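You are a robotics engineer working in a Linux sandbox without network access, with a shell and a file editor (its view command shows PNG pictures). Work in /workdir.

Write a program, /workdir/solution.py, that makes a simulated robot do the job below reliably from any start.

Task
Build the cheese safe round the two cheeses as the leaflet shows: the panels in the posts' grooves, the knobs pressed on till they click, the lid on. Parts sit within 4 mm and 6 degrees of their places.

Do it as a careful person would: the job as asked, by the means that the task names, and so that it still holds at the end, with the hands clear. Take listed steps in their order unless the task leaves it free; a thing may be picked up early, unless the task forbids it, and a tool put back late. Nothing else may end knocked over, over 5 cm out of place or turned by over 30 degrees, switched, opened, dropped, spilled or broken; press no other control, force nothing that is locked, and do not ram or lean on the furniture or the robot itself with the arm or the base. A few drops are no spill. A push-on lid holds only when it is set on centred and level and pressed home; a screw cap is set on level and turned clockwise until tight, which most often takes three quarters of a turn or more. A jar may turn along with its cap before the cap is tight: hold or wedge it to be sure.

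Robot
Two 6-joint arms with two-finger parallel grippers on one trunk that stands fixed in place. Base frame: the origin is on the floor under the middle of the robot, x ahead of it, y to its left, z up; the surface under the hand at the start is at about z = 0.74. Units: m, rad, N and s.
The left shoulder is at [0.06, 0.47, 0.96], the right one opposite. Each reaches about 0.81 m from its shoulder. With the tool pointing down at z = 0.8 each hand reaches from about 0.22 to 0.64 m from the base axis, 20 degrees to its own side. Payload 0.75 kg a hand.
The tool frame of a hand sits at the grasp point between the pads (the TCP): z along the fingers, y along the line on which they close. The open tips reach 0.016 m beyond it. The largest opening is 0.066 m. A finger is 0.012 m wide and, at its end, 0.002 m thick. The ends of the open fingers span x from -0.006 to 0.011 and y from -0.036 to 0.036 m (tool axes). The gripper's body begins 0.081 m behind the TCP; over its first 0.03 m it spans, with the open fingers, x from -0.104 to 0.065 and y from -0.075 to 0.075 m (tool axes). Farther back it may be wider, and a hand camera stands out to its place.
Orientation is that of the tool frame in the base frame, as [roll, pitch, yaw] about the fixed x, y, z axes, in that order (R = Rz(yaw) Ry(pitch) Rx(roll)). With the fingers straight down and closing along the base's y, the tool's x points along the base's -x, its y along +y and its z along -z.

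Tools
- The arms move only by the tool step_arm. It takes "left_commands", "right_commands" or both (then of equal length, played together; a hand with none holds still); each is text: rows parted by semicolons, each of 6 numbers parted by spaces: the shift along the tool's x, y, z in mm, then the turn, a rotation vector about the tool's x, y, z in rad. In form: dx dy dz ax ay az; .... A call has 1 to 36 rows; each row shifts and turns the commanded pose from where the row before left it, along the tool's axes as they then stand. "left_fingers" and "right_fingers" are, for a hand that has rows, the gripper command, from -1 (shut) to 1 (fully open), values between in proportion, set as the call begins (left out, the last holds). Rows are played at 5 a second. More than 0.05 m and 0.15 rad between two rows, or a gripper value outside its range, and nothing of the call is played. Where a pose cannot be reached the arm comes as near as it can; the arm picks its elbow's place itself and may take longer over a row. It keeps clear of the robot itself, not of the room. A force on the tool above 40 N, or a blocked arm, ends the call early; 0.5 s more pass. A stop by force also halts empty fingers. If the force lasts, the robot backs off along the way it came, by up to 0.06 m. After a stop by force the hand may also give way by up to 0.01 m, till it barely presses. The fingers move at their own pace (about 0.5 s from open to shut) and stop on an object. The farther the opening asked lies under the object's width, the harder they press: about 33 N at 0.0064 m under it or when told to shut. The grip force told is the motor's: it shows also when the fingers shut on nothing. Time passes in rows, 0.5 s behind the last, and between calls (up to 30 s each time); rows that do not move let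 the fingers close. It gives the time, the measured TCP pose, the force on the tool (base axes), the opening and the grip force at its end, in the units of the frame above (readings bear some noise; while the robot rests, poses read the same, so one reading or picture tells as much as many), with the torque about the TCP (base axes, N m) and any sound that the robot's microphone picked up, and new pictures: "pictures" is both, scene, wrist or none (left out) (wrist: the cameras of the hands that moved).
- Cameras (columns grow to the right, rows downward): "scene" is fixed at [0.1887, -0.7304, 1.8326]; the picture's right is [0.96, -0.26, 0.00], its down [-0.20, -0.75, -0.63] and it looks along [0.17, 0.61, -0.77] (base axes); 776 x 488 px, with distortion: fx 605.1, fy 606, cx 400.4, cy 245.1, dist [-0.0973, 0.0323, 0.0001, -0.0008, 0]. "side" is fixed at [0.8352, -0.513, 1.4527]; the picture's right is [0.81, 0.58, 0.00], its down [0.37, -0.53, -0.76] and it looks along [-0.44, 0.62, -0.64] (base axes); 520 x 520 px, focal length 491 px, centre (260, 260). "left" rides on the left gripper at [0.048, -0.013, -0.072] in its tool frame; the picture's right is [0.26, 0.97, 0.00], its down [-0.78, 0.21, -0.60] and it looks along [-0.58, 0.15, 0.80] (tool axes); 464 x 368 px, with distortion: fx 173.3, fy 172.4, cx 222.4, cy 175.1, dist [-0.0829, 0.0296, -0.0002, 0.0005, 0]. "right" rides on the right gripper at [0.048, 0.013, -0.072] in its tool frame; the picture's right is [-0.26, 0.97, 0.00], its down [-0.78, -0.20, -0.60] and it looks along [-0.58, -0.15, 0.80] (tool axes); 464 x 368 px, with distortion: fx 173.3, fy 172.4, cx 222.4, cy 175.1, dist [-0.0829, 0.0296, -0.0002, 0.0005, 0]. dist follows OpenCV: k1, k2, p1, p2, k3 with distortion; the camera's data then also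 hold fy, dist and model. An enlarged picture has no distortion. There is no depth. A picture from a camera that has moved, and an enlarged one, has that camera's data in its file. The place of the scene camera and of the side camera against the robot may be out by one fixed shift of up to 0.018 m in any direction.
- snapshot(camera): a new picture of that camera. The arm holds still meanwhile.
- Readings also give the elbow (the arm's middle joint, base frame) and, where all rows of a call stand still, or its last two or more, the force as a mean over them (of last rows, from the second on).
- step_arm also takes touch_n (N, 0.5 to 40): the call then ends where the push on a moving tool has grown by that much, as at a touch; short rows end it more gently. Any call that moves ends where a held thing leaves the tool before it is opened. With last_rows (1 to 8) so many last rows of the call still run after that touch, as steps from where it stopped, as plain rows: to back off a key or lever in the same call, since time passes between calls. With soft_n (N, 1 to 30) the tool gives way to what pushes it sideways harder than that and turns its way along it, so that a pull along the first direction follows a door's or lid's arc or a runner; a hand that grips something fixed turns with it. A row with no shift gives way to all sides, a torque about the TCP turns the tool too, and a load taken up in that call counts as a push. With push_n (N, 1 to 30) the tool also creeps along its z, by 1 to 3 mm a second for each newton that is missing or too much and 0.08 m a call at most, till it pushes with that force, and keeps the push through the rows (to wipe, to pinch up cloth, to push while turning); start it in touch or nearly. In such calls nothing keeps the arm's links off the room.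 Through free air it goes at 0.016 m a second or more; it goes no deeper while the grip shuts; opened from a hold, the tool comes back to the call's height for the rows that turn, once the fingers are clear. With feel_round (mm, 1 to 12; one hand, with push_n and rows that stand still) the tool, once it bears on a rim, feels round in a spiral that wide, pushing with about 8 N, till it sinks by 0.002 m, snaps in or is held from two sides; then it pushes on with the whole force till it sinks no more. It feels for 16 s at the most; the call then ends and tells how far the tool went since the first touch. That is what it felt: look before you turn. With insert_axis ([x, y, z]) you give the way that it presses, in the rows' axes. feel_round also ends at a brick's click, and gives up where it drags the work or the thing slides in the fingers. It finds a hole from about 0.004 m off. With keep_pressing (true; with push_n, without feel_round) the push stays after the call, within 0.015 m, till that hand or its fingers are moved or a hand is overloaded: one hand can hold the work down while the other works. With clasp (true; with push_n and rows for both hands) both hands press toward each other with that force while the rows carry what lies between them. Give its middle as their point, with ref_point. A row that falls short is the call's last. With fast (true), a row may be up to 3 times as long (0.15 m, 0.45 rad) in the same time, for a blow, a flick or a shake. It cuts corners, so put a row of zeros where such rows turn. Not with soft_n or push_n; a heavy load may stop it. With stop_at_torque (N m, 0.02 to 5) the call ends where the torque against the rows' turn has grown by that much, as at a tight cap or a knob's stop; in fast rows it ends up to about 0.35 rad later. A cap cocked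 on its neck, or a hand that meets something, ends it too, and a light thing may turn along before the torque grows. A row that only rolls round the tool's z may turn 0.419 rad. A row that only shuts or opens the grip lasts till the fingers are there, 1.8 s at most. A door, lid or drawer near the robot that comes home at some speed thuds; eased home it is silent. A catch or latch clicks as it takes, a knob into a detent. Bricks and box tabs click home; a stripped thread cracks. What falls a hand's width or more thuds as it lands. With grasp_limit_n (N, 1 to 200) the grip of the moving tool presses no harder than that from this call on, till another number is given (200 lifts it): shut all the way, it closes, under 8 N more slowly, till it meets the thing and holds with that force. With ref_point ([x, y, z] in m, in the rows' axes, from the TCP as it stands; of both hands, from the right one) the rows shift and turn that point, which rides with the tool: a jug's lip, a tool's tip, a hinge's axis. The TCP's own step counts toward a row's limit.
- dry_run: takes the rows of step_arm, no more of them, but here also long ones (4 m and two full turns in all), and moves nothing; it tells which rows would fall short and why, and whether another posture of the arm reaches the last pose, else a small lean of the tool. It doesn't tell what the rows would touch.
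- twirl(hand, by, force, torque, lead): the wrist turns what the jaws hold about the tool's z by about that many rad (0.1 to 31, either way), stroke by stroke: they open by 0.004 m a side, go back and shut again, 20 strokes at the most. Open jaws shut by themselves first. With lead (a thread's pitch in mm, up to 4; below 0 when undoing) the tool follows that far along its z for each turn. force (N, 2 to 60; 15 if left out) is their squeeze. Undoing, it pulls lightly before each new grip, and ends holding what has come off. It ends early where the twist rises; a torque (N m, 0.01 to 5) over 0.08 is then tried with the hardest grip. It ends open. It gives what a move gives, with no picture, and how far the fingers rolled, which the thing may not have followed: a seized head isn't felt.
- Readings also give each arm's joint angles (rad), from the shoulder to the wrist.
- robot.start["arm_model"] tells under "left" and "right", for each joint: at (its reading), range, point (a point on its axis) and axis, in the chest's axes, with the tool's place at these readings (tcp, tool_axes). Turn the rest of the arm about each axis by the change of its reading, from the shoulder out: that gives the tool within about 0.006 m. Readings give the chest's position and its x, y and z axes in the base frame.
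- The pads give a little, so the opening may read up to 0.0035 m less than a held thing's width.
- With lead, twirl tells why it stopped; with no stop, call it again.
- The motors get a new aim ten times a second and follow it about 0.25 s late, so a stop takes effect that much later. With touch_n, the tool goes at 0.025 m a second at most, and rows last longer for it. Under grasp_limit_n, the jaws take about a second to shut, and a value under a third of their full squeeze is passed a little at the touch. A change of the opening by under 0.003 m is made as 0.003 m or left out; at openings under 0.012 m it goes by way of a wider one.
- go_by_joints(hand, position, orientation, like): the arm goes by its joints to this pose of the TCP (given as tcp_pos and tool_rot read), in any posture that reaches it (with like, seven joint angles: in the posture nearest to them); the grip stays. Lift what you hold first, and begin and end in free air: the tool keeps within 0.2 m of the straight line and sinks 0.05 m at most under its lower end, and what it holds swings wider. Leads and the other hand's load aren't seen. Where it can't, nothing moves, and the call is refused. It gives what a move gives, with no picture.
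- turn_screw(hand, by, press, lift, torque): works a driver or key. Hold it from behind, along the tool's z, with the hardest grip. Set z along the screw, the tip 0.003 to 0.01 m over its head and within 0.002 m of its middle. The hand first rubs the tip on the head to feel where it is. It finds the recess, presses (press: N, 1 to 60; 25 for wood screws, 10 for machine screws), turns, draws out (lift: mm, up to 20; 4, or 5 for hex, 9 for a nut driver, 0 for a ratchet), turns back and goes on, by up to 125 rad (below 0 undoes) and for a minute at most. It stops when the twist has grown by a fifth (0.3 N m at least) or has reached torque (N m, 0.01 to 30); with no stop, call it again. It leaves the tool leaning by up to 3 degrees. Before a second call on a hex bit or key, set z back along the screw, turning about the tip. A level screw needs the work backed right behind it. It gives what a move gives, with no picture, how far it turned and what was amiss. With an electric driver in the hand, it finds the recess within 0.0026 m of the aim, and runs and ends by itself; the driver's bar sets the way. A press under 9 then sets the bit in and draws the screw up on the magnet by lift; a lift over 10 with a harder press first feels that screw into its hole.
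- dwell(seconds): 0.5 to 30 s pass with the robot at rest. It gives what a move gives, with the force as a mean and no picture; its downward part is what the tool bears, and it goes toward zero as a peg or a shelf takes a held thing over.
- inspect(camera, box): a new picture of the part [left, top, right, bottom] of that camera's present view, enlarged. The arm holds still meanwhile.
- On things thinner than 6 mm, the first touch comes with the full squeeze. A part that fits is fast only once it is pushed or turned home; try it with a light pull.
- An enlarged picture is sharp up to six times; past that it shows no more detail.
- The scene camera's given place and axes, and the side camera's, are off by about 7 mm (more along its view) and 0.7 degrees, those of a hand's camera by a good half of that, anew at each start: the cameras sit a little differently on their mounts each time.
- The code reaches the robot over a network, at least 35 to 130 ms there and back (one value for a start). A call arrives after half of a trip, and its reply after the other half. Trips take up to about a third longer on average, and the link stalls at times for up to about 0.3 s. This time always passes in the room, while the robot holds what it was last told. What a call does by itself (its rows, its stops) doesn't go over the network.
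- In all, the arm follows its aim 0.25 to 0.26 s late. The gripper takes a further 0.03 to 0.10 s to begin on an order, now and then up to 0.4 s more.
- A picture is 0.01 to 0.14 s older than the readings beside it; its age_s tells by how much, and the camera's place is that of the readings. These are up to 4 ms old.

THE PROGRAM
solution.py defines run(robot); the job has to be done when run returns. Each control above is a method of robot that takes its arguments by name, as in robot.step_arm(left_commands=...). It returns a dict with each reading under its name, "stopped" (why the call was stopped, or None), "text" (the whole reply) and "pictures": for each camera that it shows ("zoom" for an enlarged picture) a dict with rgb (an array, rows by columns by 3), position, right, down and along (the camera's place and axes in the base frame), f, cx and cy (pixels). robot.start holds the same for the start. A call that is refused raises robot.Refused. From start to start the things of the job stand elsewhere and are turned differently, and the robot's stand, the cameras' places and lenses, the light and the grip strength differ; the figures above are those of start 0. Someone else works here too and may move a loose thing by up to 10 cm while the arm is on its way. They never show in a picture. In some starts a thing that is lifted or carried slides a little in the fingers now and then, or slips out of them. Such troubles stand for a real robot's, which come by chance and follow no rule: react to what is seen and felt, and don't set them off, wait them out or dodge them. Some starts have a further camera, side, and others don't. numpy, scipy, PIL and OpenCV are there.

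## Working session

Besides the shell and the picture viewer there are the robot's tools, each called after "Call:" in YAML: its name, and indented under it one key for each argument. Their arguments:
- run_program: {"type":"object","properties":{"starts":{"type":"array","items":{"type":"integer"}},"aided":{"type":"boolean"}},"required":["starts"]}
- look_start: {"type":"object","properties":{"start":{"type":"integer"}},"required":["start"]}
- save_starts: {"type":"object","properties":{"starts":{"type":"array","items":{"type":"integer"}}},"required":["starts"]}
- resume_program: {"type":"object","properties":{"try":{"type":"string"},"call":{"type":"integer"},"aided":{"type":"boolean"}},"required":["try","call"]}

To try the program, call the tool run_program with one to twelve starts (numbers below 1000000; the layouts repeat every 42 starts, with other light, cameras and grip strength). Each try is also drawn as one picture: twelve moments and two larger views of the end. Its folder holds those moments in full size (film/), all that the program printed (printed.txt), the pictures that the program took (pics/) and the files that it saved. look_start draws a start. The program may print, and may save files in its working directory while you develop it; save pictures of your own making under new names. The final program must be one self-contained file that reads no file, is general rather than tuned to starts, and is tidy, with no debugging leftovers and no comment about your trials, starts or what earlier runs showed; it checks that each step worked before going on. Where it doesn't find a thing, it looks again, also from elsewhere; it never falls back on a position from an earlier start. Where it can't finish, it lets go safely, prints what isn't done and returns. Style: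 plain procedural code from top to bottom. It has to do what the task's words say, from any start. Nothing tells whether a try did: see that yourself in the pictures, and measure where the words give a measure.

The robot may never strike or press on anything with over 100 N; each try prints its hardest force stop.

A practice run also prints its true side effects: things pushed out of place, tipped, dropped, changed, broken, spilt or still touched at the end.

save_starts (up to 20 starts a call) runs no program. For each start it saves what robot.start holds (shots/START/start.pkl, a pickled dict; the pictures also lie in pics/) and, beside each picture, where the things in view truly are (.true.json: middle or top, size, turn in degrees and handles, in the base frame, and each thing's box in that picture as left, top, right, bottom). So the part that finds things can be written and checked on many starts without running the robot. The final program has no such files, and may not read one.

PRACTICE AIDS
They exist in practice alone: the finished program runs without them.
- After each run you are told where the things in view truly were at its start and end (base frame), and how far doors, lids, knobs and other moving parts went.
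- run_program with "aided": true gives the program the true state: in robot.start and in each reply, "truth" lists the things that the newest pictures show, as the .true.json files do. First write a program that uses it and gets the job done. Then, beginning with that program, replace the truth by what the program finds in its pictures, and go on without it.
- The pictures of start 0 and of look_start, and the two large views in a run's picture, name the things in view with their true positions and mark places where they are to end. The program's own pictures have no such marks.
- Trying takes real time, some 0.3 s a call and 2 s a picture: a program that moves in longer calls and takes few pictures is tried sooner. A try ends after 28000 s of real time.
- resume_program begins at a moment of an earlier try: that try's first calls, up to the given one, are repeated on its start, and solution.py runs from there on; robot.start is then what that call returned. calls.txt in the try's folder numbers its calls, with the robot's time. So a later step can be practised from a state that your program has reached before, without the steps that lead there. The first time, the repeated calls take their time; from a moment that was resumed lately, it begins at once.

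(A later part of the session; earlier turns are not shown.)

```bash
cd /workdir/dev/src && cat 65_things.py 70_plan.py
```

```text
# ---------------------------------------------------------------- keeping track of the things
# A thing has a kind, a pose and the thing that it sits in ('on'; None on the table or in a hand).

ROUND = ('saucer', 'cheese', 'knob')
LOOKOUTS = {'left': ((0.34, 0.62), (0.5, 0.5), (0.42, 0.3), (0.32, 0.12)),
            'right': ((0.34, -0.4), (0.5, -0.34), (0.42, -0.14))}


def new_thing(kind, T=shift(z=TABLE), on=None):
    return dict(kind=kind, pose=T, on=on, home=None, lost=False)


def root_thing(thing):
    return root_thing(thing['on']) if thing['on'] else thing


def group_of(thing):
    """The thing and all that sits in it."""
    return [thing] + [t for child in THINGS if child['on'] is thing for t in group_of(child)]


def all_but(things):
    return [t for t in THINGS if not any(t is s for s in things)]


def corners_of(things):
    return np.concatenate([apply(T, shape['corners']) for shape, T in shapes_of(things)])


def move_things(things, motion):
    for thing in things:
        thing['pose'] = motion @ thing['pose']


def level_pose(thing):
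    return pose(rz(yaw_of(thing['pose'])), thing['pose'][:3, 3] * (1, 1, 0))


def fit_standing(things, pictures, slack, gauge=None, lean=0.004, widths=(4, 2.5, 1.5, 1, 0.6, 0.4, 0.3)):
    """Fits things, as one body, that may have slid by slack on their support."""
    turn = 1e-4 if things[0]['kind'] in ROUND and lean_of(things[0]['pose']) < 0.5 else 0.08
    return fit_edges(shapes_of(things), pictures, shift(*things[0]['pose'][:3, 3]), [slack, slack, 1 * MM, lean, lean, turn],
                     shapes_of(all_but(things)), widths, gauge)


def convincing(fit):
    return fit['count'] >= 20 and fit['match'] > 0.5 and fit['colour'] > 0.55


def best_views(views, point, count):
    """The views that show the point largest, well inside the picture and not behind the robot."""
    def size(view):
        seen = apply(inv(view['pose']), point[None])
        if not inside(view['lens'], pixels(view['lens'], seen), 15)[0] or hidden(point[None], view['pose'][:3, 3], solids(view['robot']))[0]:
            return 0
        return view['lens']['f'][0] / norm(seen[0])
    return sorted(views, key=size)[-count:]


def find_group(things, views, area, known):
    """Searches the area for things that form one body, in a place that none of the known things takes up.

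    Moves them there and gives the merit of the match, or 0 if they are not found.
    """
    origin, kind = level_pose(things[0]), things[0]['kind']
    upright = lean_of(things[0]['pose']) < 0.5 or lean_of(things[0]['pose']) > 2.6
    period = 1 if kind in ROUND and upright else 90 if kind in ('frame', 'lid') else 360
    yaws = yaw_of(origin) + np.radians(np.arange(0, period, 4))
    taken, before = solids(shapes_of(known)), [t['pose'] for t in things]
    alike = [t for t in known if t['kind'] in ROUND and TINT[t['kind']] == TINT[kind]]
    places = search(cuts_of(things, origin), views, area, yaws, 8, 0.02, alike)
    best, merit, first = before, 0.0, None
    for score, place in places:
        for thing, T in zip(things, before):
            thing['pose'] = place @ inv(origin) @ T
        cores = solids(shapes_of(things))[1][:, :3]
        if score < max(0.35 if kind == 'knob' else 0.2, 0.75 * (first or 0)) or clearance(cores, taken) < 0:
            continue
        fit = fit_standing(things, best_views(views, things[0]['pose'][:3, 3], 5), 4 * MM, widths=(4, 2.5, 1.5, 1))
        if convincing(fit) and score * fit['match'] * fit['colour'] > merit:
            best, merit = [fit['motion'] @ t['pose'] for t in things], score * fit['match'] * fit['colour']
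            first = first or score
    for thing, T in zip(things, best):
        thing['pose'] = T
    return merit


def look_round(jitter=0.0):
    """Whole views of the table from both hands' lookouts and from the fixed cameras."""
    views = []
    for hand in HANDS:
        park(OTHER[hand])
        for x, y in LOOKOUTS[hand]:
            target = np.array([x + 0.05 + jitter, y - jitter, TABLE])
            eye = target + unit((SHOULDER[hand] - target) * (1, 1, 0)) * (0.1 + jitter) + (0, 0, 0.4)
            travel(hand, gaze(eye, target, hand, 0.0, ahead=0.1))
            views.append(take_picture(hand))
    park('right')
    return views + [take_picture(name) for name in CAMERA if name not in HANDS]


def survey(base, views):
    """Finds all the parts."""
    THINGS.append(new_thing('base', base))
    post_rack, panel_rack = new_thing('post_rack'), new_thing('panel_rack')
    wanted = [[new_thing('frame')], [new_thing('lid')],
              [panel_rack] + [new_thing('panel', shift(y=y * MM, z=TABLE + 5 * MM), panel_rack) for y in (-63, -21, 21, 63)],
              [post_rack] + [new_thing('post', shift(x=x * MM, z=TABLE + 22 * MM), post_rack) for x in (-84, -28, 28, 84)]]
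    wanted += [[new_thing(kind)] for kind in ['saucer'] * 2 + ['cheese'] * 2 + ['knob'] * 4]
    views = views[::4]
    for jitter in (0.0, 0.05, -0.04):
        views = views + look_round(jitter)
        for things in list(wanted):
            if find_group(things, views, WHOLE_TABLE, THINGS):
                THINGS.extend(things)
                wanted = [other for other in wanted if other is not things]
        if not wanted:
            break
    else:
        raise Trouble('not found: ' + ', '.join(things[-1]['kind'] for things in wanted))
    ground = corners_of(THINGS)[:, :2]
    LINK['ground'] = ConvexHull(ground).equations
    LINK['middle'] = base[1, 3]
    near = ground[np.abs(ground[:, 1] - base[1, 3]) < 0.12, 0].max()
    lean = pose(ry(0.3), (max(near + 0.025, 0.66), base[1, 3], TABLE))
    ROOM['leaflet'] = box_shape((0, -0.25, -0.05), (0.3, 0.4, 0.4))[0], lean
    del ROOM['unknown']
# ---------------------------------------------------------------- planning grasps
# Per kind, in mm: where the pads take it, how many like ways round it can be taken, its width there, the opening
# to come with, how far above its seat it starts to enter it, how high it is brought, and the points that enter.

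PAD = shift(x=2.5 * MM, z=6 * MM)
BACK, LIFT = 0.05, 0.034
TILTS = [(a, 0) for a in (0, 15, -15, 30, -30, 42, -42, 52)] + [(a, 0.2) for a in (8, 22, 36, 47, 60)]
HANDLING = dict(
    base=dict(at=(0, 88.2, 23), ways=4, width=23, opening=40, entry=0, rise=3),
    saucer=dict(at=(0, 33.2, 19.5), ways=18, width=3.6, opening=15, entry=4, rise=34, ends=circle(30, 0, n=4)),
    cheese=dict(at=(0, 0, 31), ways=18, width=47.5, opening=66, entry=17, rise=38, ends=circle(22, 0, n=4)),
    post=dict(at=(0, 0, 100), ways=4, width=25.5, opening=40, entry=17, rise=34, ends=square(10, -17)),
    panel=dict(at=(0, 0, 106), ways=2, width=6, opening=22, entry=116, rise=152, ends=square(78, 0, half_y=3)),
    frame=dict(at=(0, 85, 12.5), ways=4, width=29.5, opening=46, entry=23, rise=40, ends=square(85, 0)),
    knob=dict(at=(0, 0, 15), ways=18, width=21, opening=38, entry=11, rise=30, ends=circle(8, 0, n=4)),
    lid=dict(at=(0, 0, 29), ways=16, width=24, opening=42, entry=8, rise=42, ends=square(68, 0)))
SYMMETRY = dict(base=1, saucer=18, cheese=18, post=1, panel=2, frame=4, knob=18, lid=4)


def size_of(thing, key):
    return HANDLING[thing['kind']][key] * MM


def turns(n):
    return [pose(rz(2 * np.pi * k / n)) for k in range(n)]


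@functools.cache
def grasps_of(kind):
    """Tool poses in a thing's own frame for taking it, each with its cost: the plain and upright ones are cheapest."""
    how, grasps = HANDLING[kind], []
    at = pose(rx(-0.29 if kind == 'saucer' else 0), np.array(how['at']) * MM)
    ways = [(turn, 0) for turn in turns(how['ways'])]
    if how['ways'] > 4:
        ways += [(turn @ pose(rz(np.pi / how['ways'])), 0.3) for turn, _ in ways]
    if kind in ('panel', 'base'):
        ways += [(turn @ shift(x=x), 0.3) for turn, _ in ways for x in (-0.025, 0.025)]
    for (degrees, odd), (turn, extra) in itertools.product(TILTS, ways):
        tilt = np.radians(degrees)
        grasps += [(turn @ at @ downward((0, 0, 0), yaw, tilt) @ inv(PAD), 1.6 * tilt ** 2 + 0.15 * (tilt < 0) + odd + extra)
                   for yaw in ((0, np.pi) if how['at'][1] else (0,))]
    points, own = hand_points(how['opening'] * MM), solids([(SHAPE[kind], np.eye(4))])
    return sorted((pair for pair in grasps if clearance(apply(pair[0], points), own) > 1.5 * MM), key=lambda pair: pair[1])


def strain(q):
    """How unwelcome a posture is: stretched out, near a joint's end or with the forearm rolled far."""
    over = np.array([0.8 - q[2], 0.55 - q[4], abs(q[3]) - 1.0, abs(q[5]) - 2.3, q[2] - 2.35, q[1] - 0.9])
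    return float(np.maximum(over, 0) @ (2.5, 2, 0.4, 0.7, 1, 1) + 0.03 * abs(q[5]))


def stance_of(hand, thing, rise, among=None):
    """A function that tells what it costs to take or leave the thing with the tool at a pose (infinite: no way).

    The tool also has to get BACK from there with open fingers, and rise with the thing.  It has to keep clear of
    the (shape, pose) pairs among: all other things if left out, nothing at all if empty.
    """
    points = hand_points(size_of(thing, 'opening'))
    margin = np.interp(-points[:, 2], (-0.012, 0.01, 0.06), (0.001, 0.004, 0.009))
    among = shapes_of(all_but(group_of(thing))) if among is None else among
    scene, known = solids(among + list(ROOM.values())), {}

    def cost(T):
        key = tuple(np.round(T[:3].ravel(), 4))
        if key not in known:
            poses = [T, T @ shift(z=-BACK), shift(z=rise) @ T]
            postures = [joints_for(hand, P) for P in poses]
            room = 0 if any(q is None for q in postures) else 3
            for P in poses if among else []:
                if room >= 1:
                    room = min(room, (distances(apply(P, points), scene) / margin).min())
            if among and room >= 1:
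                room = min(room, clearance(apply(links(hand, postures[0])[1], FOREARM['points']), scene) / 0.009)
            known[key] = np.inf if room < 1 else max(map(strain, postures)) + 0.5 * max(0, 2.5 - room)
        return known[key]
    return cost


def like_poses(thing, seats):
    return [seat @ turn for seat in seats for turn in turns(SYMMETRY[thing['kind']])]


def best_grasp(thing, taking, start, leaving=None, seats=()):
    """The cost of the cheapest grasp to take the thing at the pose start and leave it in one of the seats, and that grasp."""
    goals, best = like_poses(thing, seats), (np.inf, None)
    for grasp, cost in grasps_of(thing['kind']):
        if cost < best[0]:
            cost += taking(start @ grasp)
        if cost < best[0] and goals:
            cost += min(leaving(goal @ grasp) for goal in goals)
        if cost < best[0]:
            best = cost, grasp
    return best


def plan_carry(hand, thing, seats=(), rise=None, among=None):
    leaving = stance_of(hand, thing, rise or size_of(thing, 'rise'), among)
    return best_grasp(thing, stance_of(hand, thing, LIFT, among), thing['pose'], leaving, seats)


def table_spots(inset, step, among, gap):
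    """Places at least inset within the ground that the things stood on at first, and gap from the shapes among.

    Gives the places and their distances from those shapes.
    """
    spots = np.array([(x, y, TABLE) for x in np.arange(0.26, 0.74, step) for y in np.arange(-0.4, 0.8, step)])
    spots = spots[(spots[:, :2] @ LINK['ground'][:, :2].T + LINK['ground'][:, 2]).max(1) < -inset]
    room = distances(spots + (0, 0, 6 * MM), solids(among), gap + 0.06)
    return spots[room > gap], room[room > gap]


def plan_set_down(hand, thing, seats=(), among=None, keep_off=(), later=None):
    """A free spot to which a hand takes the thing, so that the left hand can take it on from there to a seat.

    By then the shapes later stand round it.  Gives the cost, the first hand's grasp and the spot.
    """
    among = shapes_of(all_but([thing])) if among is None else among
    first = stance_of(hand, thing, LIFT, among)
    second, last = (stance_of('left', thing, rise, later or among) for rise in (LIFT, size_of(thing, 'rise')))
    half = np.abs(SHAPE[thing['kind']]['corners'][:, :2]).max()
    spots, room = table_spots(0.6 * half - 0.018, 0.012, among + list(keep_off), half + 0.01)
    stretch = sum(np.maximum(0, np.abs(norm((spots - SHOULDER[h])[:, :2]) - 0.38) - 0.1) ** 2 for h in {hand, 'left'})
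    edge = np.maximum(0, (spots[:, :2] @ LINK['ground'][:, :2].T + LINK['ground'][:, 2]).max(1) + half + 0.01)
    liking = 10 * stretch + 8 * np.maximum(0, half + 0.05 - room) + 15 * edge + 0.2 * norm(spots - thing['pose'][:3, 3])
    best, tried = (np.inf, None, None), []
    for k in np.argsort(liking) if best_grasp(thing, first, thing['pose'])[1] is not None else []:
        if len(tried) >= (300 if best[0] > 3.5 else 15):
            break
        if stretch[k] < 0.085 and all(norm(spots[k] - other) > 0.016 for other in tried):
            tried.append(spots[k])
            T = pose(rz(0), spots[k])
            cost, grasp = best_grasp(thing, first, thing['pose'], first, [T])
            cost += 15 * edge[k] + 8 * max(0, half + 0.03 - room[k])
            if cost < best[0]:
                cost += best_grasp(thing, second, T, last, seats)[0]
            if cost < best[0]:
                best = cost, grasp, T
    return best


def plan_handover(giver, thing, seats):
    """How one hand takes a panel by an upper corner and passes it to the other, which sets it into a seat.

    Gives the cost, both grasps and the panel's pose at the meeting.
    """
    taker, opening = OTHER[giver], size_of(thing, 'opening')
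    taking, leaving = stance_of(giver, thing, LIFT), stance_of(taker, thing, size_of(thing, 'rise'))
    firsts = [(turn @ shift(x=-0.062, z=0.104) @ downward((0, 0, 0), yaw, tilt * np.cos(yaw)) @ inv(PAD), 0.2 * tilt)
              for turn in turns(2) for yaw in (0, np.pi) for tilt in np.radians([35, 45, 55, 65, 75])]
    firsts = [(g, cost + taking(thing['pose'] @ g)) for g, cost in firsts]
    seconds = [(g, cost + min(leaving(goal @ g) for goal in like_poses(thing, seats))) for g, cost in grasps_of('panel')]
    meetings = [pose(rz(yaw) @ ry(pitch), (x, y, 0.95)) @ turn for x in (0.27, 0.36) for y in (-0.07, 0, 0.07, 0.14)
                for yaw in np.radians([70, 90, 110]) for pitch in (-0.3, 0, 0.3) for turn in turns(2)]
    scene, points = solids(shapes_of(all_but([thing])) + list(ROOM.values())), hand_points(opening)
    best, stances = (np.inf, None, None, None), {hand: stance_of(hand, thing, 0.0, []) for hand in HANDS}
    for (first, a), (second, b) in sorted(itertools.product(firsts, seconds), key=lambda pair: pair[0][1] + pair[1][1]):
        if a + b >= best[0]:
            break
        hand_at = lambda T: solids(finger_shapes(T, opening) + [(PALM, T)])
        gap = min(clearance(apply(second @ shift(z=-back), points), hand_at(first)) for back in (0, BACK / 2, BACK))
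        for T in meetings if gap > 0.012 else []:
            cost = a + b + 40 * (0.03 - gap) + stances[giver](T @ first) + stances[taker](T @ second)
            if cost < best[0] and clearance(apply(T, np.r_[SHAPE['panel']['points'], apply(first, points)]), scene) > 0.025:
                best = cost, first, second, T
    return best


# ---------------------------------------------------------------- the safe's seats, and where to build it

SEATS = dict(
    saucer=[shift(a * MM, a * MM, 10 * MM) for a in (31, -31)],
    cheese=[shift(a * MM, a * MM, 15 * MM) for a in (31, -31)],
    post=[turn @ shift(-85 * MM, -85 * MM, 28 * MM) for turn in turns(4)],
    panel=[turn @ shift(0, 85 * MM, 28 * MM) for turn in turns(4)],
    frame=[shift(z=144 * MM)],
    knob=[turn @ shift(85 * MM, 85 * MM, 156 * MM) for turn in turns(4)],
    lid=[shift(z=148 * MM)])
PASSING_PLACE = make_shape(drums([(52, 0), (52, 20)]), gap=50)
WHOLE_SAFE = make_shape([block((-100, -100, 0), (100, 100, 178))], gap=50)


def swept(poses, margin=0.0):
    """The space that the base or the frame takes up on its way through the poses."""
    outline = block((-0.1 - margin, -0.1 - margin, 0), (0.1 + margin, 0.1 + margin, 0.028))
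    return [(make_shape([np.r_[apply(A, outline), apply(B, outline)] / MM], gap=1000), np.eye(4))
            for A, B in zip(poses, poses[1:] or poses)]


def gap_between(things, items):
    scene = solids(items)
    return min([clearance(apply(T, shape['points']), scene) for shape, T in shapes_of(things)] + [0.03])


def reach_cost(site):
    """What it costs the left arm to reach the seats of posts and panels with the base at the site."""
    posts, total = [(SHAPE['post'], site @ seat) for seat in SEATS['post']], 0
    for thing, among in ((new_thing('post'), []), (new_thing('panel'), posts)):
        stance = stance_of('left', thing, size_of(thing, 'rise'), among)
        total += sum(min(6, best_grasp(thing, stance, site @ seat)[0]) for seat in SEATS[thing['kind']])
    return total


def outline_of(things):
    """Points round the things, seen from above."""
    rings = [flat[ConvexHull(flat).vertices] for flat in (corners_of([thing])[:, :2] for thing in things)]
    return np.concatenate([np.linspace(a, b, int(norm(a - b) / 0.006) + 2) for ring in rings for a, b in zip(ring, np.roll(ring, 1, 0))])


def side_gaps(points, A, B):
    """How near the base's sides come to each point while it slides from one pose to another."""
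    share = np.linspace(0, 1, int(norm(A[:2, 3] - B[:2, 3]) / 0.012) + 2)[:, None]
    yaw = yaw_of(A) + share * yaw_of(inv(A) @ B)
    x, y = np.moveaxis(points - (A[:2, 3] + share * (B[:2, 3] - A[:2, 3]))[:, None], 2, 0)
    return np.maximum(np.abs(x * np.cos(yaw) + y * np.sin(yaw)), np.abs(y * np.cos(yaw) - x * np.sin(yaw))).min(0) - 0.1


def brushes(points, way, start=None):
    """Whether the base, sliding through these poses, comes close to a point, and closer than it stands at the start."""
    start = way[0] if start is None else start
    least = np.minimum(0.009, side_gaps(points, start, start) - 0.002)
    return any((side_gaps(points, A, B) < least).any() for A, B in zip(way, way[1:]))


def plan_site(base, frame, keep_off):
    """The poses through which the base slides to where the left arm reaches it best, and the frame's spot meanwhile.

    Where no site is within reach at one go, the base goes as far left as it can, to make room for the frame.
    """
    small = [t for t in THINGS if t['on'] is None and t['kind'] in ROUND]
    movable = [t for t in small if plan_carry('left', t)[0] < 2.5]
    staying = [t for t in all_but(movable + [base, frame]) if t['on'] is None]
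    rack, start, border = next(t for t in THINGS if t['kind'] == 'post_rack'), base['pose'], outline_of(staying)
    square = (yaw_of(inv(start) @ rack['pose']) + np.pi / 4) % (np.pi / 2) - np.pi / 4
    rotations = [rz(yaw_of(start) + turn) for turn in (0, square)]
    distance = lambda T: norm(T[:2, 3] - SHOULDER['left'][:2])
    outside = lambda T: (LINK['ground'] @ np.r_[T[:2, 3], 1]).max()
    chores = lambda blocks: sum(1.0 if t['kind'] == 'saucer' else 0.4 for t in movable if blocks(t))

    def places(inset, step, gap):
        options = [pose(R, spot) for spot in table_spots(inset, step, shapes_of(staying) + keep_off, 0.1)[0] for R in rotations]
        return [T for T in options if side_gaps(border, T, T).min() > gap]

    def site_cost(T):
        cost = reach_cost(T) if distance(T) < 0.58 else 6
        return cost + 2 * norm(T[:2, 3] - start[:2, 3]) if cost < 6 else 14 - 20 * min(T[1, 3] - LINK['middle'], 0.24) + 3 * distance(T)

    spots = [(15 * max(0, outside(T) + 0.05) + distance(T) + chores(lambda t: gap_between([t], [(SHAPE['frame'], T)]) < 0.012), T)
             for T in places(-0.03, 0.02, 0.018) if distance(T) < 0.66]
    spots = sorted(spots + [(0, frame['pose'])], key=lambda entry: entry[0])
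    sites = [(site_cost(T), T) for T in places(0.03, 0.015, 0.016) if T[1, 3] > LINK['middle'] + 0.14 and distance(T) < 0.64]
    stops = [T for T in places(0.03, 0.01, 0.009) if not brushes(border, [start, T])]
    best = np.inf, [], frame['pose']
    for cost, site in sorted(sites, key=lambda entry: entry[0]):
        if cost > best[0]:
            break
        length = lambda T: norm(T[:2, 3] - start[:2, 3]) + norm(T[:2, 3] - site[:2, 3])
        ways = [[start, site]] + [[start, stop, site] for stop in sorted(stops, key=length)[:400]]
        way = next((way for way in ways if not brushes(border, way[-2:], start)), None)
        if way:
            cost += 0.3 * len(way) + chores(lambda t: brushes(outline_of([t]), way))
            taken = swept(way)
            for effort, spot in spots:
                if cost + effort < best[0] and gap_between([new_thing('frame', spot)], taken) > 0.025:
                    best = cost + effort, way, spot
    return best[1:]


def plan_slide(base, site):
    """The grasp on the base's wall with which the left hand draws it to the site."""
    stance, ahead = stance_of('left', base, 0.003), unit(site[:2, 3] - base['pose'][:2, 3])
    best = np.inf, None
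    for grasp, cost in grasps_of('base'):
        leading = unit((base['pose'] @ grasp)[:2, 3] - base['pose'][:2, 3]) @ ahead
        cost += 1.5 * (1 - leading ** 2) + 0.3 * (1 - leading)
        if cost < best[0]:
            cost += max(stance(between(base['pose'], site, share) @ grasp) for share in np.linspace(0, 1, 6))
        if cost < best[0]:
            best = cost, grasp
    if best[1] is None:
        raise Trouble('the base cannot be slid')
    return best[1]
```

```bash
cd /workdir/dev/src && cat 75_measure.py 80_skills.py 90_job.py
```

```text
# ---------------------------------------------------------------- measuring at close range

class Moved(Trouble):
    """A thing is not where it was; it has been found again."""


def fixed_cameras():
    return [name for name in CAMERA if name not in HANDS]


def close_ups(names, things, margin=8 * MM):
    corners = corners_of(things)
    points = np.concatenate([corners + step for step in margin * np.r_[np.eye(3), -np.eye(3)]])
    return [picture for picture in (take_picture(name, points[::max(1, len(points) // 300)]) for name in names) if picture]


def set_pose(thing, T):
    """Notes a measured pose; for a held thing that also tells how it lies in the hand."""
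    thing['pose'] = T
    for hand in HANDS:
        if ARM[hand]['held'] is thing:
            ARM[hand]['grip'] = inv(tool_at(hand)) @ T


def locate(things, hand, pictures):
    """Measures a group of things anew, with the hand's camera as the gauge.  Searches for it if it has moved."""
    before = things[0]['pose']
    if lean_of(before) < 0.05:
        move_things(things, level_pose(things[0]) @ shift(z=TABLE) @ inv(before))
    fit = fit_standing(things, pictures, 3 * MM, hand, widths=(3, 2, 1.3, 0.8, 0.5, 0.4, 0.3))
    if not convincing(fit):
        views = [take_picture(name) for name in [hand] + fixed_cameras()]
        if not find_group(things, views, around(before[:3, 3], 0.14), all_but(things)):
            raise Trouble('the %s is not where it was' % things[0]['kind'])
        if norm(things[0]['pose'][:3, 3] - before[:3, 3]) > 0.012:
            raise Moved('the %s has moved' % things[0]['kind'])
        fit = fit_standing(things, pictures, 3 * MM, hand, widths=(3, 2, 1.3, 0.8, 0.5, 0.4, 0.3))
    move_things(things, fit['motion'])


def fit_freely(thing, pictures, hand, frame, spread, starts=()):
    """The best fit of one thing from its noted pose and, if that does not convince, from other starts."""
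    best = None
    for start in [np.eye(4)] + [frame @ twist(x) @ inv(frame) for x in starts]:
        fit = fit_edges([(SHAPE[thing['kind']], start @ thing['pose'])], pictures, frame, spread, shapes_of(all_but([thing])),
                        (3, 2, 1.3, 0.8, 0.5, 0.4, 0.3), hand)
        fit['pose'] = fit['motion'] @ start @ thing['pose']
        if best is None or fit['match'] * fit['colour'] > best['match'] * best['colour']:
            best = fit
        if best['match'] > 0.7 and convincing(best):
            break
    if thing['kind'] in ROUND:
        best['pose'] = best['pose'] @ pose(rz(yaw_of(inv(best['pose']) @ thing['pose'])))
    return best


def measure_grip(hand, pictures):
    """Measures how the held thing lies between the pads, where it can slide and swing."""
    thing = ARM[hand]['held']
    swing = 0.05 if thing['kind'] in ROUND + ('lid', 'frame') else 0.02
    starts = [(x * MM, 0, z * MM, 0, turn, 0) for x, z in ((0, 0), (0, 6), (5, 3), (-5, 3))
              for turn in (0, 0.08, -0.08, 0.2, -0.2)][1:]
    fit = fit_freely(thing, pictures, hand, tool_at(hand) @ PAD, [4 * MM, 1.5 * MM, 4 * MM, swing, 0.1, swing], starts)
    if not convincing(fit):
        raise Trouble('the %s is not seen in the hand' % thing['kind'])
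    moved = norm(corners_of([thing]) - apply(fit['pose'], SHAPE[thing['kind']]['corners'])).max()
    set_pose(thing, fit['pose'])
    return moved


def turn_to_grooves(post, pictures):
    """Turns a post's model by quarters till its grooves lie where the pictures show them.  Gives the lead of that turn."""
    scores = []
    for turn in turns(4):
        T, score = post['pose'] @ turn, 0
        for picture in pictures:
            X, uv, normal, tint = edge_samples([(SHAPE['post'], T)], picture, shapes_of(all_but([post])), 3000)
            local = np.abs(apply(inv(T), X))
            groove = (local[:, :2].min(1) < 6 * MM) & (local[:, :2].max(1) > 5 * MM) & (local[:, 2] > 0.07)
            if groove.sum() > 5:
                sigma = max(0.8, 0.4 * MM * picture['lens']['f'][0] / norm(T[:3, 3] + 0.11 * T[:3, 2] - picture['pose'][:3, 3]))
                found, weight = edge_candidates(picture, uv[groove], normal[groove], tint[groove], sigma)
                score += ((weight * np.exp(-0.5 * (found / sigma) ** 2)).max(1) - 0.25).sum()
        scores.append(score)
    set_pose(post, post['pose'] @ turns(4)[int(np.argmax(scores))])
    return np.diff(np.sort(scores))[-1]
# ---------------------------------------------------------------- taking and setting

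def holds(hand, thing):
    return abs(ARM[hand]['width'] - size_of(thing, 'width')) < (2.9 * MM if size_of(thing, 'width') < 0.01 else 5 * MM)


def lower(hand, T, step=7 * MM, give=3.5 * MM):
    """Moves the tool straight to T in short steps.  Gives how far short of T it was held up, or 0."""
    start = tool_at(hand)
    length = norm(T[:3, 3] - start[:3, 3])
    way, n = unit(T[:3, 3] - start[:3, 3]), int(length / step) + 1
    for left in np.linspace(length, 0, n + 1)[1:]:
        through = glide(hand, shift(*-left * way) @ T, 0.4 * length / n + 1e-4, learn=False)
        short = (T[:3, 3] - tool_at(hand)[:3, 3]) @ way
        if not through or short > left + give:
            return max(short, 1e-4)
    return 0.0


def approach(hand, thing, grasp):
    """Brings the open fingers round a thing, looking at it on the way."""
    held = ARM[OTHER[hand]]['held'] is thing
    travel(hand, thing['pose'] @ grasp @ shift(z=-BACK), size_of(thing, 'opening'))
    for back in (0.022, 0.0):
        rest(hand)
        before = thing['pose']
        pictures = close_ups([hand], [thing])
        if not held:
            group = group_of(root_thing(thing))
            locate(group, hand, pictures + (close_ups([hand], group) if len(group) > 1 and back else []))
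        if held or thing['on']:
            fit = fit_freely(thing, pictures, hand, thing['pose'] @ grasp, [3 * MM] * 3 + [0.04] * 3)
            if not convincing(fit):
                raise Trouble('the %s is not seen clearly' % thing['kind'])
            set_pose(thing, fit['pose'])
        if norm((before @ grasp - thing['pose'] @ grasp)[:3, 3]) > 0.01:
            raise Moved('the %s has moved' % thing['kind'])
        T = thing['pose'] @ grasp
        if back:
            glide(hand, T @ shift(z=-back))
            settle(hand, T @ shift(z=-back), within=1.2 * MM)
        elif lower(hand, T, 0.012, 4 * MM):
            glide(hand, T @ shift(z=-BACK))
            raise Trouble('the fingers met something at the %s' % thing['kind'])
    settle(hand, T, within=1.0 * MM, tries=3)


def close_on(hand, thing):
    rest(hand, 2, fingers=0.0)
    rest(hand, 2)
    if not holds(hand, thing):
        let_go(hand, size_of(thing, 'opening'))
        raise Trouble('the grip on the %s failed' % thing['kind'])


def take_hold(hand, thing):
    ARM[hand].update(held=thing, grip=inv(tool_at(hand)) @ thing['pose'])
    thing['on'] = None


def let_go(hand, opening):
    """Opens the fingers and draws them back."""
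    ARM[hand].update(held=None, grip=None)
    rest(hand, 2, fingers=opening)
    glide(hand, tool_at(hand) @ shift(z=-BACK), 0.008)


def check_hold(hand):
    thing = ARM[hand]['held']
    if not holds(hand, thing):
        ARM[hand].update(held=None, grip=None)
        raise Trouble('the %s has slipped out of the hand' % thing['kind'])


def pick(hand, thing, grasp):
    park(OTHER[hand])
    approach(hand, thing, grasp)
    close_on(hand, thing)
    take_hold(hand, thing)
    glide(hand, shift(z=LIFT) @ tool_at(hand), 0.005)
    rest(hand)
    check_hold(hand)
    measure_grip(hand, close_ups([hand] + fixed_cameras(), [thing]))


def press(hand):
    """Presses straight down, harder step by step, till something clicks.  Tells whether it did."""
    for depth in np.arange(2, 26, 2) * MM:
        start = tool_at(hand) if depth < 3 * MM else start
        through = glide(hand, shift(z=-depth) @ start, 1.0, learn=False)
        clicked = 'click' in LINK['reply']['text']
        if clicked or not through or LINK['reply'][hand + '_contact_force'][2] > 30:
            break
    glide(hand, tool_at(hand), learn=False)
    return clicked


def set_into(hand, base, seats):
    """Sets the held thing into the seat that suits the grip best, and lets go.  Gives the seat."""
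    thing = ARM[hand]['held']
    rise, entry = size_of(thing, 'rise'), size_of(thing, 'entry')
    stance = stance_of(hand, thing, rise)
    goal = min(like_poses(thing, seats), key=lambda T: stance(T @ inv(ARM[hand]['grip'])))
    seat = inv(base['pose']) @ goal
    tool = lambda height: shift(z=height) @ base['pose'] @ seat @ inv(ARM[hand]['grip'])
    ends = lambda: apply(ARM[hand]['grip'], size_of(thing, 'ends'))

    def look(names):
        rest(hand)
        check_hold(hand)
        there = [thing, new_thing(thing['kind'], base['pose'] @ seat)] if rise < 0.1 else [thing]
        pictures = close_ups(names, there, 0.015)
        locate(group_of(base), hand, pictures + close_ups([hand], group_of(base)))
        return measure_grip(hand, pictures)

    travel(hand, tool(rise))
    look([hand] + fixed_cameras())
    for attempt in range(4):
        glide(hand, tool(entry + 4 * MM), 0.005)
        settle(hand, tool(entry + 4 * MM), ends(), 1.2 * MM)
        look([hand] + fixed_cameras())
        settle(hand, tool(entry + 4 * MM), ends())
        short = lower(hand, tool(0))
        if short < 3 * MM or thing['kind'] == 'knob':
            break
    else:
        raise Trouble('the %s does not go into its place' % thing['kind'])
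    if thing['kind'] == 'knob':
        press(hand)
    let_go(hand, size_of(thing, 'opening'))
    thing['pose'] = base['pose'] @ seat
    return seat


def check_seat(hand, thing, seat):
    """Measures a part that has been let go and notes it as built in if it sits right."""
    base = THINGS[0]
    rest(hand)
    pictures = close_ups([hand] + fixed_cameras(), [thing], 0.015)
    thing['on'] = base
    locate(group_of(base), hand, pictures + close_ups([hand], group_of(base)))
    fit = fit_freely(thing, pictures, hand, thing['pose'], [3 * MM] * 3 + [0.05] * 3)
    thing['pose'] = fit['pose']
    miss = untwist(inv(base['pose'] @ seat) @ fit['pose'])
    if not convincing(fit) or norm(miss[:2]) > 3.5 * MM or abs(miss[2]) > 3.5 * MM or norm(miss[3:]) > 0.095:
        thing['on'] = None
        raise Trouble('the %s does not sit right' % thing['kind'])
    thing['pose'] = base['pose'] @ seat @ twist(miss * (1, 1, 0, 0, 0, 1))


def set_down(hand, T):
    """Stands the held thing on the table at T."""
    thing = ARM[hand]['held']
    stance = stance_of(hand, thing, LIFT)
    T = min(like_poses(thing, [T]), key=lambda T: stance(T @ inv(ARM[hand]['grip'])))
    tool = lambda height: shift(z=height) @ T @ inv(ARM[hand]['grip'])
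    travel(hand, tool(LIFT))
    rest(hand)
    check_hold(hand)
    measure_grip(hand, close_ups([hand], [thing]))
    glide(hand, tool(8 * MM), 0.006)
    lower(hand, tool(-1 * MM), 5 * MM)
    thing['pose'] = pose(rz(yaw_of(thing['pose'])), (*thing['pose'][:2, 3], TABLE))
    let_go(hand, size_of(thing, 'opening'))
    rest(hand)
    locate([thing], hand, close_ups([hand], [thing]))


def hand_over(giver, thing, second, meeting):
    taker = OTHER[giver]
    travel(giver, meeting @ inv(ARM[giver]['grip']))
    rest(giver)
    check_hold(giver)
    measure_grip(giver, close_ups([giver] + fixed_cameras(), [thing]))
    approach(taker, thing, second)
    close_on(taker, thing)
    take_hold(taker, thing)
    let_go(giver, size_of(thing, 'opening'))
    park(giver)
    check_hold(taker)
    measure_grip(taker, close_ups([taker] + fixed_cameras(), [thing]))


def slide_base(hand, grasp, site):
    base = THINGS[0]
    park(OTHER[hand])
    approach(hand, base, grasp)
    close_on(hand, base)
    grip, group = inv(tool_at(hand)) @ base['pose'], group_of(base)
    glide(hand, site @ inv(grip), 0.005, learn=False)
    T = tool_at(hand) @ grip
    move_things(group, pose(rz(yaw_of(T)), (*T[:2, 3], TABLE)) @ inv(base['pose']))
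    glide(hand, tool_at(hand) @ shift(z=-0.5 * MM), learn=False)
    let_go(hand, size_of(base, 'opening'))
    rest(hand)
    locate(group, hand, close_ups([hand] + fixed_cameras(), group))
# ---------------------------------------------------------------- the job

def loose(kind):
    return [t for t in THINGS if t['kind'] == kind and t['on'] is not THINGS[0]]


def free_seats(kind):
    base = THINGS[0]
    taken = [t['pose'][:3, 3] for t in THINGS if t['kind'] == kind and t['on'] is base]
    return [T for T in (base['pose'] @ seat for seat in SEATS[kind]) if all(norm(T[:3, 3] - p) > 0.02 for p in taken)]


def cheapest(options):
    """The option whose plan (its first item) costs least."""
    return min(options, key=lambda option: option[0][0])


def inspect_posts():
    """Finds which way the grooves of the posts in the rack face."""
    for post in loose('post'):
        if not post.get('turned'):
            park('right')
            top = apply(post['pose'], np.array([0, 0, 0.116]))
            travel('left', gaze(top + unit((SHOULDER['left'] - top) * (1, 1, 0)) * 0.02 + (0, 0, 0.17), top, 'left', 0.0))
            rest('left')
            group = group_of(root_thing(post))
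            locate(group, 'left', close_ups(['left'], group))
            pictures = close_ups(['left'], [post])
            set_pose(post, fit_freely(post, pictures, 'left', post['pose'], [2 * MM] * 3 + [0.02, 0.02, 0.08])['pose'])
            post['turned'] = turn_to_grooves(post, pictures) > 3


def lasting(thing, site):
    """What stands round a thing once the safe is up at the site."""
    return shapes_of([t for t in all_but([thing]) if t['on'] is None and t['kind'] not in ('base', 'frame', 'cheese', 'saucer')]) + [(WHOLE_SAFE, site)]


def passing_places():
    """The room that has to stay free for passing the cheeses from the right hand to the left."""
    among = shapes_of([t for t in THINGS if t['kind'] not in ROUND + ('base', 'frame')])
    among += shapes_of([t for t in loose('knob') if plan_carry('left', t, among=among)[0] > 2.5])
    spots = [plan_set_down('right', t, among=among)[2] for t in loose('cheese') if plan_carry('left', t, among=among)[0] > 2.5]
    return [(PASSING_PLACE, spot) for spot in spots if spot is not None]


def move_aside(thing, keep_off, site):
    """Stands a thing where it is out of the way and can be taken again."""
    later = lasting(thing, site) if thing['kind'] == 'knob' else None
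    for hand in HANDS:
        _, grasp, spot = plan_set_down(hand, thing, keep_off=keep_off, later=later)
        if grasp is not None:
            pick(hand, thing, grasp)
            return set_down(hand, spot)
    raise Trouble('the %s cannot be moved aside' % thing['kind'])


def move_base(keep_off):
    """Slides the base towards the left arm, after moving the frame and whatever else is in the way."""
    base, frame = THINGS[0], loose('frame')[0]
    way, spot = plan_site(base, frame, keep_off)
    if not way:
        raise Trouble('there is no site for the base')
    small, keep_off = [t for kind in ROUND for t in loose(kind)], keep_off + swept(way, 0.004) + [(SHAPE['frame'], spot)]
    if spot is not frame['pose']:
        for thing in [t for t in small if gap_between([t], keep_off[-1:]) < 0.012]:
            move_aside(thing, keep_off, way[-1])
        grasp = plan_carry('left', frame, [spot], LIFT)[1]
        if grasp is None:
            raise Trouble('the frame cannot be moved aside')
        pick('left', frame, grasp)
        set_down('left', spot)
    for thing in [t for t in small if brushes(outline_of([t]), way)]:
        move_aside(thing, keep_off, way[-1])
    for site in way[1:]:
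        slide_base('left', plan_slide(base, site), site)


def make_room(kind):
    """Moves the base where the seats for the saucers, or after them those for all other parts, are out of reach."""
    base = THINGS[0]
    if kind == 'saucer' and any(plan_carry('left', t, [T])[0] > 2.5 for t, T in zip(loose(kind), free_seats(kind))):
        move_base(passing_places())
    if kind == 'cheese':
        keep_off = passing_places()
        for _ in range(2):
            if reach_cost(base['pose']) > 4 or base['pose'][1, 3] < LINK['middle'] + 0.12:
                move_base(keep_off)
        for knob in loose('knob'):
            shut_in = all(plan_carry(hand, knob, among=lasting(knob, base['pose']))[0] > 2.5 for hand in HANDS)
            if (shut_in or gap_between([knob], keep_off) < 0) and min(plan_carry(hand, knob)[0] for hand in HANDS) < np.inf:
                move_aside(knob, keep_off, base['pose'])


def fetch(kind):
    """Gets a part into a hand that can set it into a free seat, if need be by way of the other hand.  Gives the hand."""
    seats = free_seats(kind)
    if kind == 'post':
        inspect_posts()
    (cost, grasp), hand, thing = cheapest((plan_carry(hand, t, seats), hand, t) for hand in HANDS for t in loose(kind))
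    if kind == 'panel' and cost > 1.5:
        (other, first, second, meeting), panel = cheapest((plan_handover('right', t, seats), t) for t in loose(kind))
        if other + 0.7 < cost:
            pick('right', panel, first)
            hand_over('right', panel, second, meeting)
            return 'left'
    elif kind != 'post' and cost > 2.5:
        (other, first, spot), giver, part = cheapest((plan_set_down(giver, t, seats), giver, t) for t in loose(kind) for giver in HANDS)
        if other + 1 < cost:
            pick(giver, part, first)
            set_down(giver, spot)
            hand, thing = 'left', part
            cost, grasp = plan_carry(hand, thing, seats)
    if grasp is None:
        raise Trouble('no way to bring a %s into place' % kind)
    pick(hand, thing, grasp)
    return hand


def build_in(kind):
    """Brings the parts of one kind into their places."""
    while loose(kind):
        hand = next((hand for hand in HANDS if ARM[hand]['held']), None) or fetch(kind)
        thing = ARM[hand]['held']
        check_seat(hand, thing, set_into(hand, THINGS[0], free_seats(kind)))
```

```bash
cd /workdir/dev && cat tail.py x_a.py build.py ld.py ev.py t36.py lg.sh ed.py
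```

```text
# ======== development tail (not part of the final program)
import pickle, time, sys, copy, os, traceback
np.set_printoptions(linewidth=200,suppress=True,precision=1)
_LOG=open('log.txt','a'); _DUMP=open('dump.pkl','ab'); _N=dict(call=0,pic=0,t0=time.time(),truth={},depth=0)
def log(*a): print('%4d %4.0f'%(_N['call'],LINK.get('reply',{}).get('t',0)),*a,file=_LOG,flush=True)
def dump(tag,**kw): pickle.dump(dict(tag=tag,call=_N['call'],**kw),_DUMP); _DUMP.flush()
def slim(p):
    if p is None: return None
    return dict(name=p['name'],id=p.get('id'),lens=p['lens'],pose=p['pose'],q=p['q'],robot=[T for s,T in p['robot']])
class Rec:
    def __init__(s,r): s._r=r; s.start=r.start; s.Refused=r.Refused
    def __getattr__(s,n):
        f=getattr(s._r,n)
        def g(**kw):
            try: r=f(**kw)
            except s.Refused as e: log('   ! refused',n,str(e)[:300]); raise
            _N['call']+=1
            if n=='step_arm':
                for h in HANDS:
                    if h+'_commands' in kw: _N['last']=(h,r)
            if r.get('truth'): _N['truth']=r['truth']
            extra=[l for l in r['text'].split('\n') if l and not l.startswith(('t:','left_','right_','chest','left joints','right joints'))] if n not in('snapshot','inspect') else []
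            if r.get('stopped') or extra: log('   !',n,r.get('stopped'),'|',' / '.join(extra)[:400],[k for k in r if not k.startswith(('left_','right_','chest')) and k not in('t','text','stopped','pictures','truth')])
            return r
        return g
def wrap(name,after=None,before=None):
    f=globals()[name]
    def g(*a,**k):
        if before: before(*a,**k)
        r=f(*a,**k)
        if after: after(r,*a,**k)
        return r
    globals()[name]=g
def _pic(p,*a,**k):
    if p is None: return
    _N['pic']+=1; p['id']=_N['call']; cv2.imwrite('p%04d.png'%p['id'],p['rgb'][:,:,::-1],[cv2.IMWRITE_PNG_COMPRESSION,1]); dump('pic',pic=slim(p),truth=_N['truth'],things=copy.deepcopy(THINGS),width={h:ARM[h]['width'] for h in HANDS})
wrap('take_picture',_pic)
_KIND={id(v):k for k,v in SHAPE.items()}
def _fit(r,items,pictures,frame,spread,others=(),widths=None,gauge=None):
    dump('fit',items=[(_KIND[id(s)],T) for s,T in items],pics=[slim(p) for p in pictures],frame=frame,spread=spread,others=[(_KIND[id(s)],T) for s,T in others],widths=widths,gauge=gauge,res=r)
    if _N.get('verbose'): log('      fit',_KIND[id(items[0][0])],len(items),[p['id'] for p in pictures],'m%.2f c%.2f n%d'%(r['match'],r['colour'],r['count']),untwist(inv(frame)@r['motion']@frame)*1000)
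wrap('fit_edges',_fit)
def state(): return copy.deepcopy(dict(ARM=ARM,CAMERA=CAMERA,THINGS=THINGS,ROOM=ROOM,LINK={k:v for k,v in LINK.items() if k not in('robot','reply')}))
def checkpoint(tag=''): pickle.dump(state(),open('ck%d.pkl'%_N['call'],'wb')); log('=====',tag,'cpu %.0f wall %.0f'%(time.process_time(),time.time()-_N['t0']))
def resume(robot,folder,call):
    st=pickle.load(open('/workdir/runs/%s/ck%d.pkl'%(folder,call),'rb')); _N['call']=call
    for k in('ARM','CAMERA','ROOM','LINK'): globals()[k].update(st[k])
    THINGS[:]=st['THINGS']; LINK['robot']=Rec(robot); LINK['reply']=robot.start
def _err(h,T): return untwist(inv(T)@tool_at(h))*1000
def _gr(g): return 'tilt %.0f'%np.degrees(np.arccos(-g[2,2]))
wrap('solve_calibration',lambda r,h,s,*a:log('cal',h,len(s),'misfit %.1f'%r[1]) if len(s)>10 else 0)
wrap('base_sighting',lambda r,n,*a:r is None and log('no sight',n))
wrap('find_group',lambda r,things,*a:log('find',things[0]['kind'],'%.2f'%r,things[0]['pose'][:3,3]*1000,'%.1f'%np.degrees(yaw_of(things[0]['pose']))))
wrap('settle',lambda r,h,T,*a,**k:log('    settle',_err(h,T)))
wrap('lower',lambda r,h,T,*a,**k:log('    lower %.1f'%(r*1000),_err(h,T),'F',np.array(LINK['reply'][h+'_contact_force'])))
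wrap('approach',None,lambda h,t,g:log('  approach',h,t['kind'],t['pose'][:3,3]*1000,_gr(g)))
wrap('close_on',lambda r,h,t:log('  closed %.1f'%(ARM[h]['width']*1000),LINK['reply'][h+'_gripper_force']))
wrap('measure_grip',lambda r,h,p:log('    grip moved %.1f w %.1f'%(r*1000,ARM[h]['width']*1000)))
wrap('set_into',None,lambda h,*s:(log('  set_into',h),checkpoint('set')))
wrap('set_down',None,lambda h,T:log('  set_down',h,T[:3,3]*1000))
wrap('check_seat',lambda r,h,t,s:log('  seated',t['kind'],untwist(inv(THINGS[0]['pose']@s)@t['pose'])*1000))
wrap('turn_to_grooves',lambda r,p,*a:log('  grooves %.1f'%r,'%.0f'%np.degrees(yaw_of(p['pose'])),p['pose'][:2,3]*1000))
wrap('slide_base',lambda r,h,g,s:log('  slid',untwist(inv(s)@THINGS[0]['pose'])*1000))
def _sent(r,h,aims,*a,**k):
    rp=LINK['reply']; dump('step',hand=h,q=ARM[h]['q'],aim=ARM[h]['aim'],F=rp[h+'_contact_force'],M=rp[h+'_wrist_torque'],w=ARM[h]['width'],t=rp['t'])
    if _N.get('press'): log('      step',tool_at(h)[:3,3]*1000,'F',np.array(rp[h+'_contact_force']),np.array(rp[h+'_wrist_torque'])*10)
wrap('send',_sent)
wrap('press',lambda r,h,*a:(_N.update(press=0),log('  pressed',r)),lambda *a:_N.update(press=1))
wrap('hand_over',None,lambda h,t,g,m:log('  hand_over',m[:3,3]*1000,_gr(g)))
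wrap('fetch',None,lambda k:checkpoint(k))
def guarded(f):
    def run(robot):
        try: f(robot)
        except Exception as e: log(traceback.format_exc()); print('EXC',repr(e)[:200])
        checkpoint('end')
    return run
RES=None
@guarded
def run(robot):
    if RES: resume(robot,*RES)
    else:
        set_up(Rec(robot)); survey(*calibrate())
    _N['verbose']=True
    for kind in SEATS:
        for k in range(4):
            try:
                if loose(kind): make_room(kind)
                build_in(kind); break
            except Moved as e: log('MOVED',e)
import glob,sys
src='\n\n'.join(open(f).read().rstrip()+'\n' for f in sorted(glob.glob('/workdir/dev/src/[0-9]*.py')))
open('/workdir/dev/sol.py','w').write(src)
if len(sys.argv)>1 and sys.argv[1]!='final': src+='\n\n'+open('/workdir/dev/tail.py').read()+'\n'+open('/workdir/dev/'+sys.argv[1]).read()
open('/workdir/solution.py','w').write(src)
print(len(src.splitlines()),'lines')
import sys,pickle,glob,copy,cv2,numpy as np,time
sys.path.insert(0,'/workdir/dev')
import sol
from sol import *
from mont import montage
np.set_printoptions(linewidth=200,suppress=True,precision=2)
def rundir(n): return sorted(glob.glob('/workdir/runs/%s'%n if '_start' in n else '/workdir/runs/*_start%s'%n))[-1]
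def load(n):
    d=rundir(n); f=open(d+'/dump.pkl','rb'); out=[]
    while True:
        try: e=pickle.load(f); e['dir']=d; out.append(e)
        except (EOFError,pickle.UnpicklingError): return out
def restore(st):
    st=copy.deepcopy(st)
    for k in ('ARM','CAMERA','ROOM'): getattr(sol,k).clear(); getattr(sol,k).update(st[k])
    sol.THINGS[:]=st['THINGS']
def full(p,d):
    p=dict(p); p['rgb']=cv2.imread('%s/p%04d.png'%(d,p['id']))[:,:,::-1].copy(); p['blurred']={}
    p['robot']=list(zip([FINGER,FINGER,PALM,FOREARM,UPPER_ARM]*2,p['robot'])); return p
def overlay(p,items,others=(),sc=1,im=None,col=(255,255,0)):
    im=cv2.resize(p['rgb'][:,:,::-1],None,fx=sc,fy=sc,interpolation=cv2.INTER_CUBIC).copy() if im is None else im
    if items:
        X,uv,n,t=edge_samples(list(items),p,list(others),3000)
        for u in (uv+.5)*sc-.5: cv2.circle(im,(int(round(u[0]*16)),int(round(u[1]*16))),9,col,-1,cv2.LINE_AA,4)
    return im
def wire(p,shape,T,im,sc=1,col=(0,255,255)):
    for u in (pixels(p['lens'],apply(inv(p['pose'])@T,shape['points']))+.5)*sc-.5:
        if abs(u).max()<5000: cv2.circle(im,(int(round(u[0]*16)),int(round(u[1]*16))),9,col,-1,cv2.LINE_AA,4)
def ck(run,call=None):
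    fs=sorted(glob.glob(rundir(run)+'/ck*.pkl'),key=lambda f:int(f.split('ck')[-1][:-4])); st=pickle.load(open(rundir(run)+'/ck%d.pkl'%call if call else fs[-1],'rb')); restore(st); LINK.update(st['LINK']); return st
# evaluates the looks before each insertion against the truth
from ld import *
NAME=dict(saucer='saucer',cheese='hard cheese',post='post',panel='panel',frame='top frame',knob='knob',lid='lid',base='safe base')
MID=dict(saucer=10.3,cheese=22,post=61,panel=57.5,frame=6,knob=11,lid=18.5,base=14)
def tr(truth,kind):
    L=truth if isinstance(truth,list) else truth.get('things',[])
    return [np.array(t['middle']) for t in L if NAME[kind] in t['name']]
def looks(run):
    D=load(run); pics={e['pic']['id']:e for e in D if e['tag']=='pic'}; out=[]; F=[e for e in D if e['tag']=='fit']
    for a,b in zip(F,F[1:]):
        if a['call']==b['call'] and {a['items'][0][0]=='base',b['items'][0][0]=='base'}=={True,False}:
            f=a if a['items'][0][0]=='base' else b; g=b if f is a else a
            e=pics[f['pics'][0]['id']]; h=f['gauge']; kind=g['items'][0][0]
            if abs(e['width'][h]-HANDLING[kind]['width']*MM)>0.004 or len(f['pics'])<3: continue
            out.append(dict(call=a['call'],hand=h,kind=kind,e=e,ids=[p['id'] for p in f['pics']],pics=pics,T=g['items'][0][1]))
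    return out
def prepare(run,L):
    e=L['e']; THINGS[:]=copy.deepcopy(e['things']); h=L['hand']
    P=[full(L['pics'][i]['pic'],e['dir']) for i in L['ids']]
    thing=min([t for t in THINGS if t['kind']==L['kind']],key=lambda t:norm(t['pose'][:3,3]-L['T'][:3,3]))
    for x in HANDS: ARM[x].update(held=None,grip=None)
    ARM[h].update(q=P[0]['q'],held=thing,width=e['width'][h]); ARM[h]['grip']=inv(tool_at(h))@thing['pose']
    return h,thing,P
def error(L,thing):
    base=THINGS[0]; kind=L['kind']; T={}
    for i in L['ids']:
        for k in('base',kind): T.setdefault(k,[]).extend(tr(L['pics'][i]['truth'],k))
    mid=apply(thing['pose'],np.array([0,0,MID[kind]*MM]))-apply(base['pose'],np.array([0,0,0.014]))
    if not T['base'] or not T[kind]: return None
    rel=min((p-T['base'][0] for p in T[kind]),key=lambda r:norm(r-mid))
    return (L['G']@mid-rel)*1000 if norm(rel-mid)<0.02 else None
def gauge(run):
    D=load(run); e=[e for e in D if e['tag']=='pic' and len(e['things'])>18][0]; TT=[e['truth'] for e in D if e['tag']=='pic' and e['pic']['name']=='scene'][1]; A,B=[],[]
    for t in e['things']:
        if t['kind'] in NAME and t['kind']!='knob':
            m=apply(t['pose'],np.array([0,0,MID[t['kind']]*MM])); c=tr(TT,t['kind'])
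            if c:
                p=min(c,key=lambda p:norm(p-m))
                if norm(p-m)<0.025: A.append(m[:2]); B.append(p[:2])
    A=np.array(A); B=np.array(B); A-=A.mean(0); B-=B.mean(0)
    return rz(np.arctan2((A[:,0]*B[:,1]-A[:,1]*B[:,0]).sum(),(A*B).sum()))
def evaluate(runs,f,drop=(),show=True):
    res={}
    for run in runs:
        ck(run); G=gauge(run)
        for L in looks(run):
            L['G']=G; h,thing,P=prepare(run,L); P=[p for p in P if p['name'] not in drop]
            try: f(h,thing,P); x=error(L,thing)
            except Exception as ex: x=None; print(run,L['call'],L['kind'],repr(ex)[:80])
            if x is not None: res.setdefault(L['kind'],[]).append(x); show and print(L['call'],L['kind'][:3],np.round(x,1),end=' | ')
    print(); print({k:(np.round(np.sqrt((np.array(v)**2).mean(0)),1).tolist(),round(norm(np.array(v)[:,:2]).max(),1)) for k,v in res.items()})
from ev import *
def old(h,thing,P):
    sol.locate(group_of(THINGS[0]),h,P); sol.measure_grip(h,P[:-1])
evaluate(['015_start5'],old)
#!/bin/bash
# lg.sh RUN fromcall tocall [v]
awk -v a=${2:-0} -v b=${3:-99999} '($1+0>=a && $1+0<=b && $1 ~ /^[0-9]+$/) || /Error|Trouble:|Refused/' /workdir/runs/$1/log.txt | if [ -z "$4" ]; then grep -v '  fit \|  settle\| find '; else cat; fi | cut -c1-${W:-190} | sed 's/  */ /g'
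def sub(p,*pairs):
    p='/workdir/dev/src/'+p; s=open(p).read()
    for a,b in zip(pairs[::2],pairs[1::2]):
        assert a in s,(p,a); s=s.replace(a,b)
    open(p,'w').write(s)
def cut(p,a,b,new):
    p='/workdir/dev/src/'+p; s=open(p).read(); i=s.index(a); j=s.index(b,i) if b else len(s); open(p,'w').write(s[:i]+new+s[j:])
```

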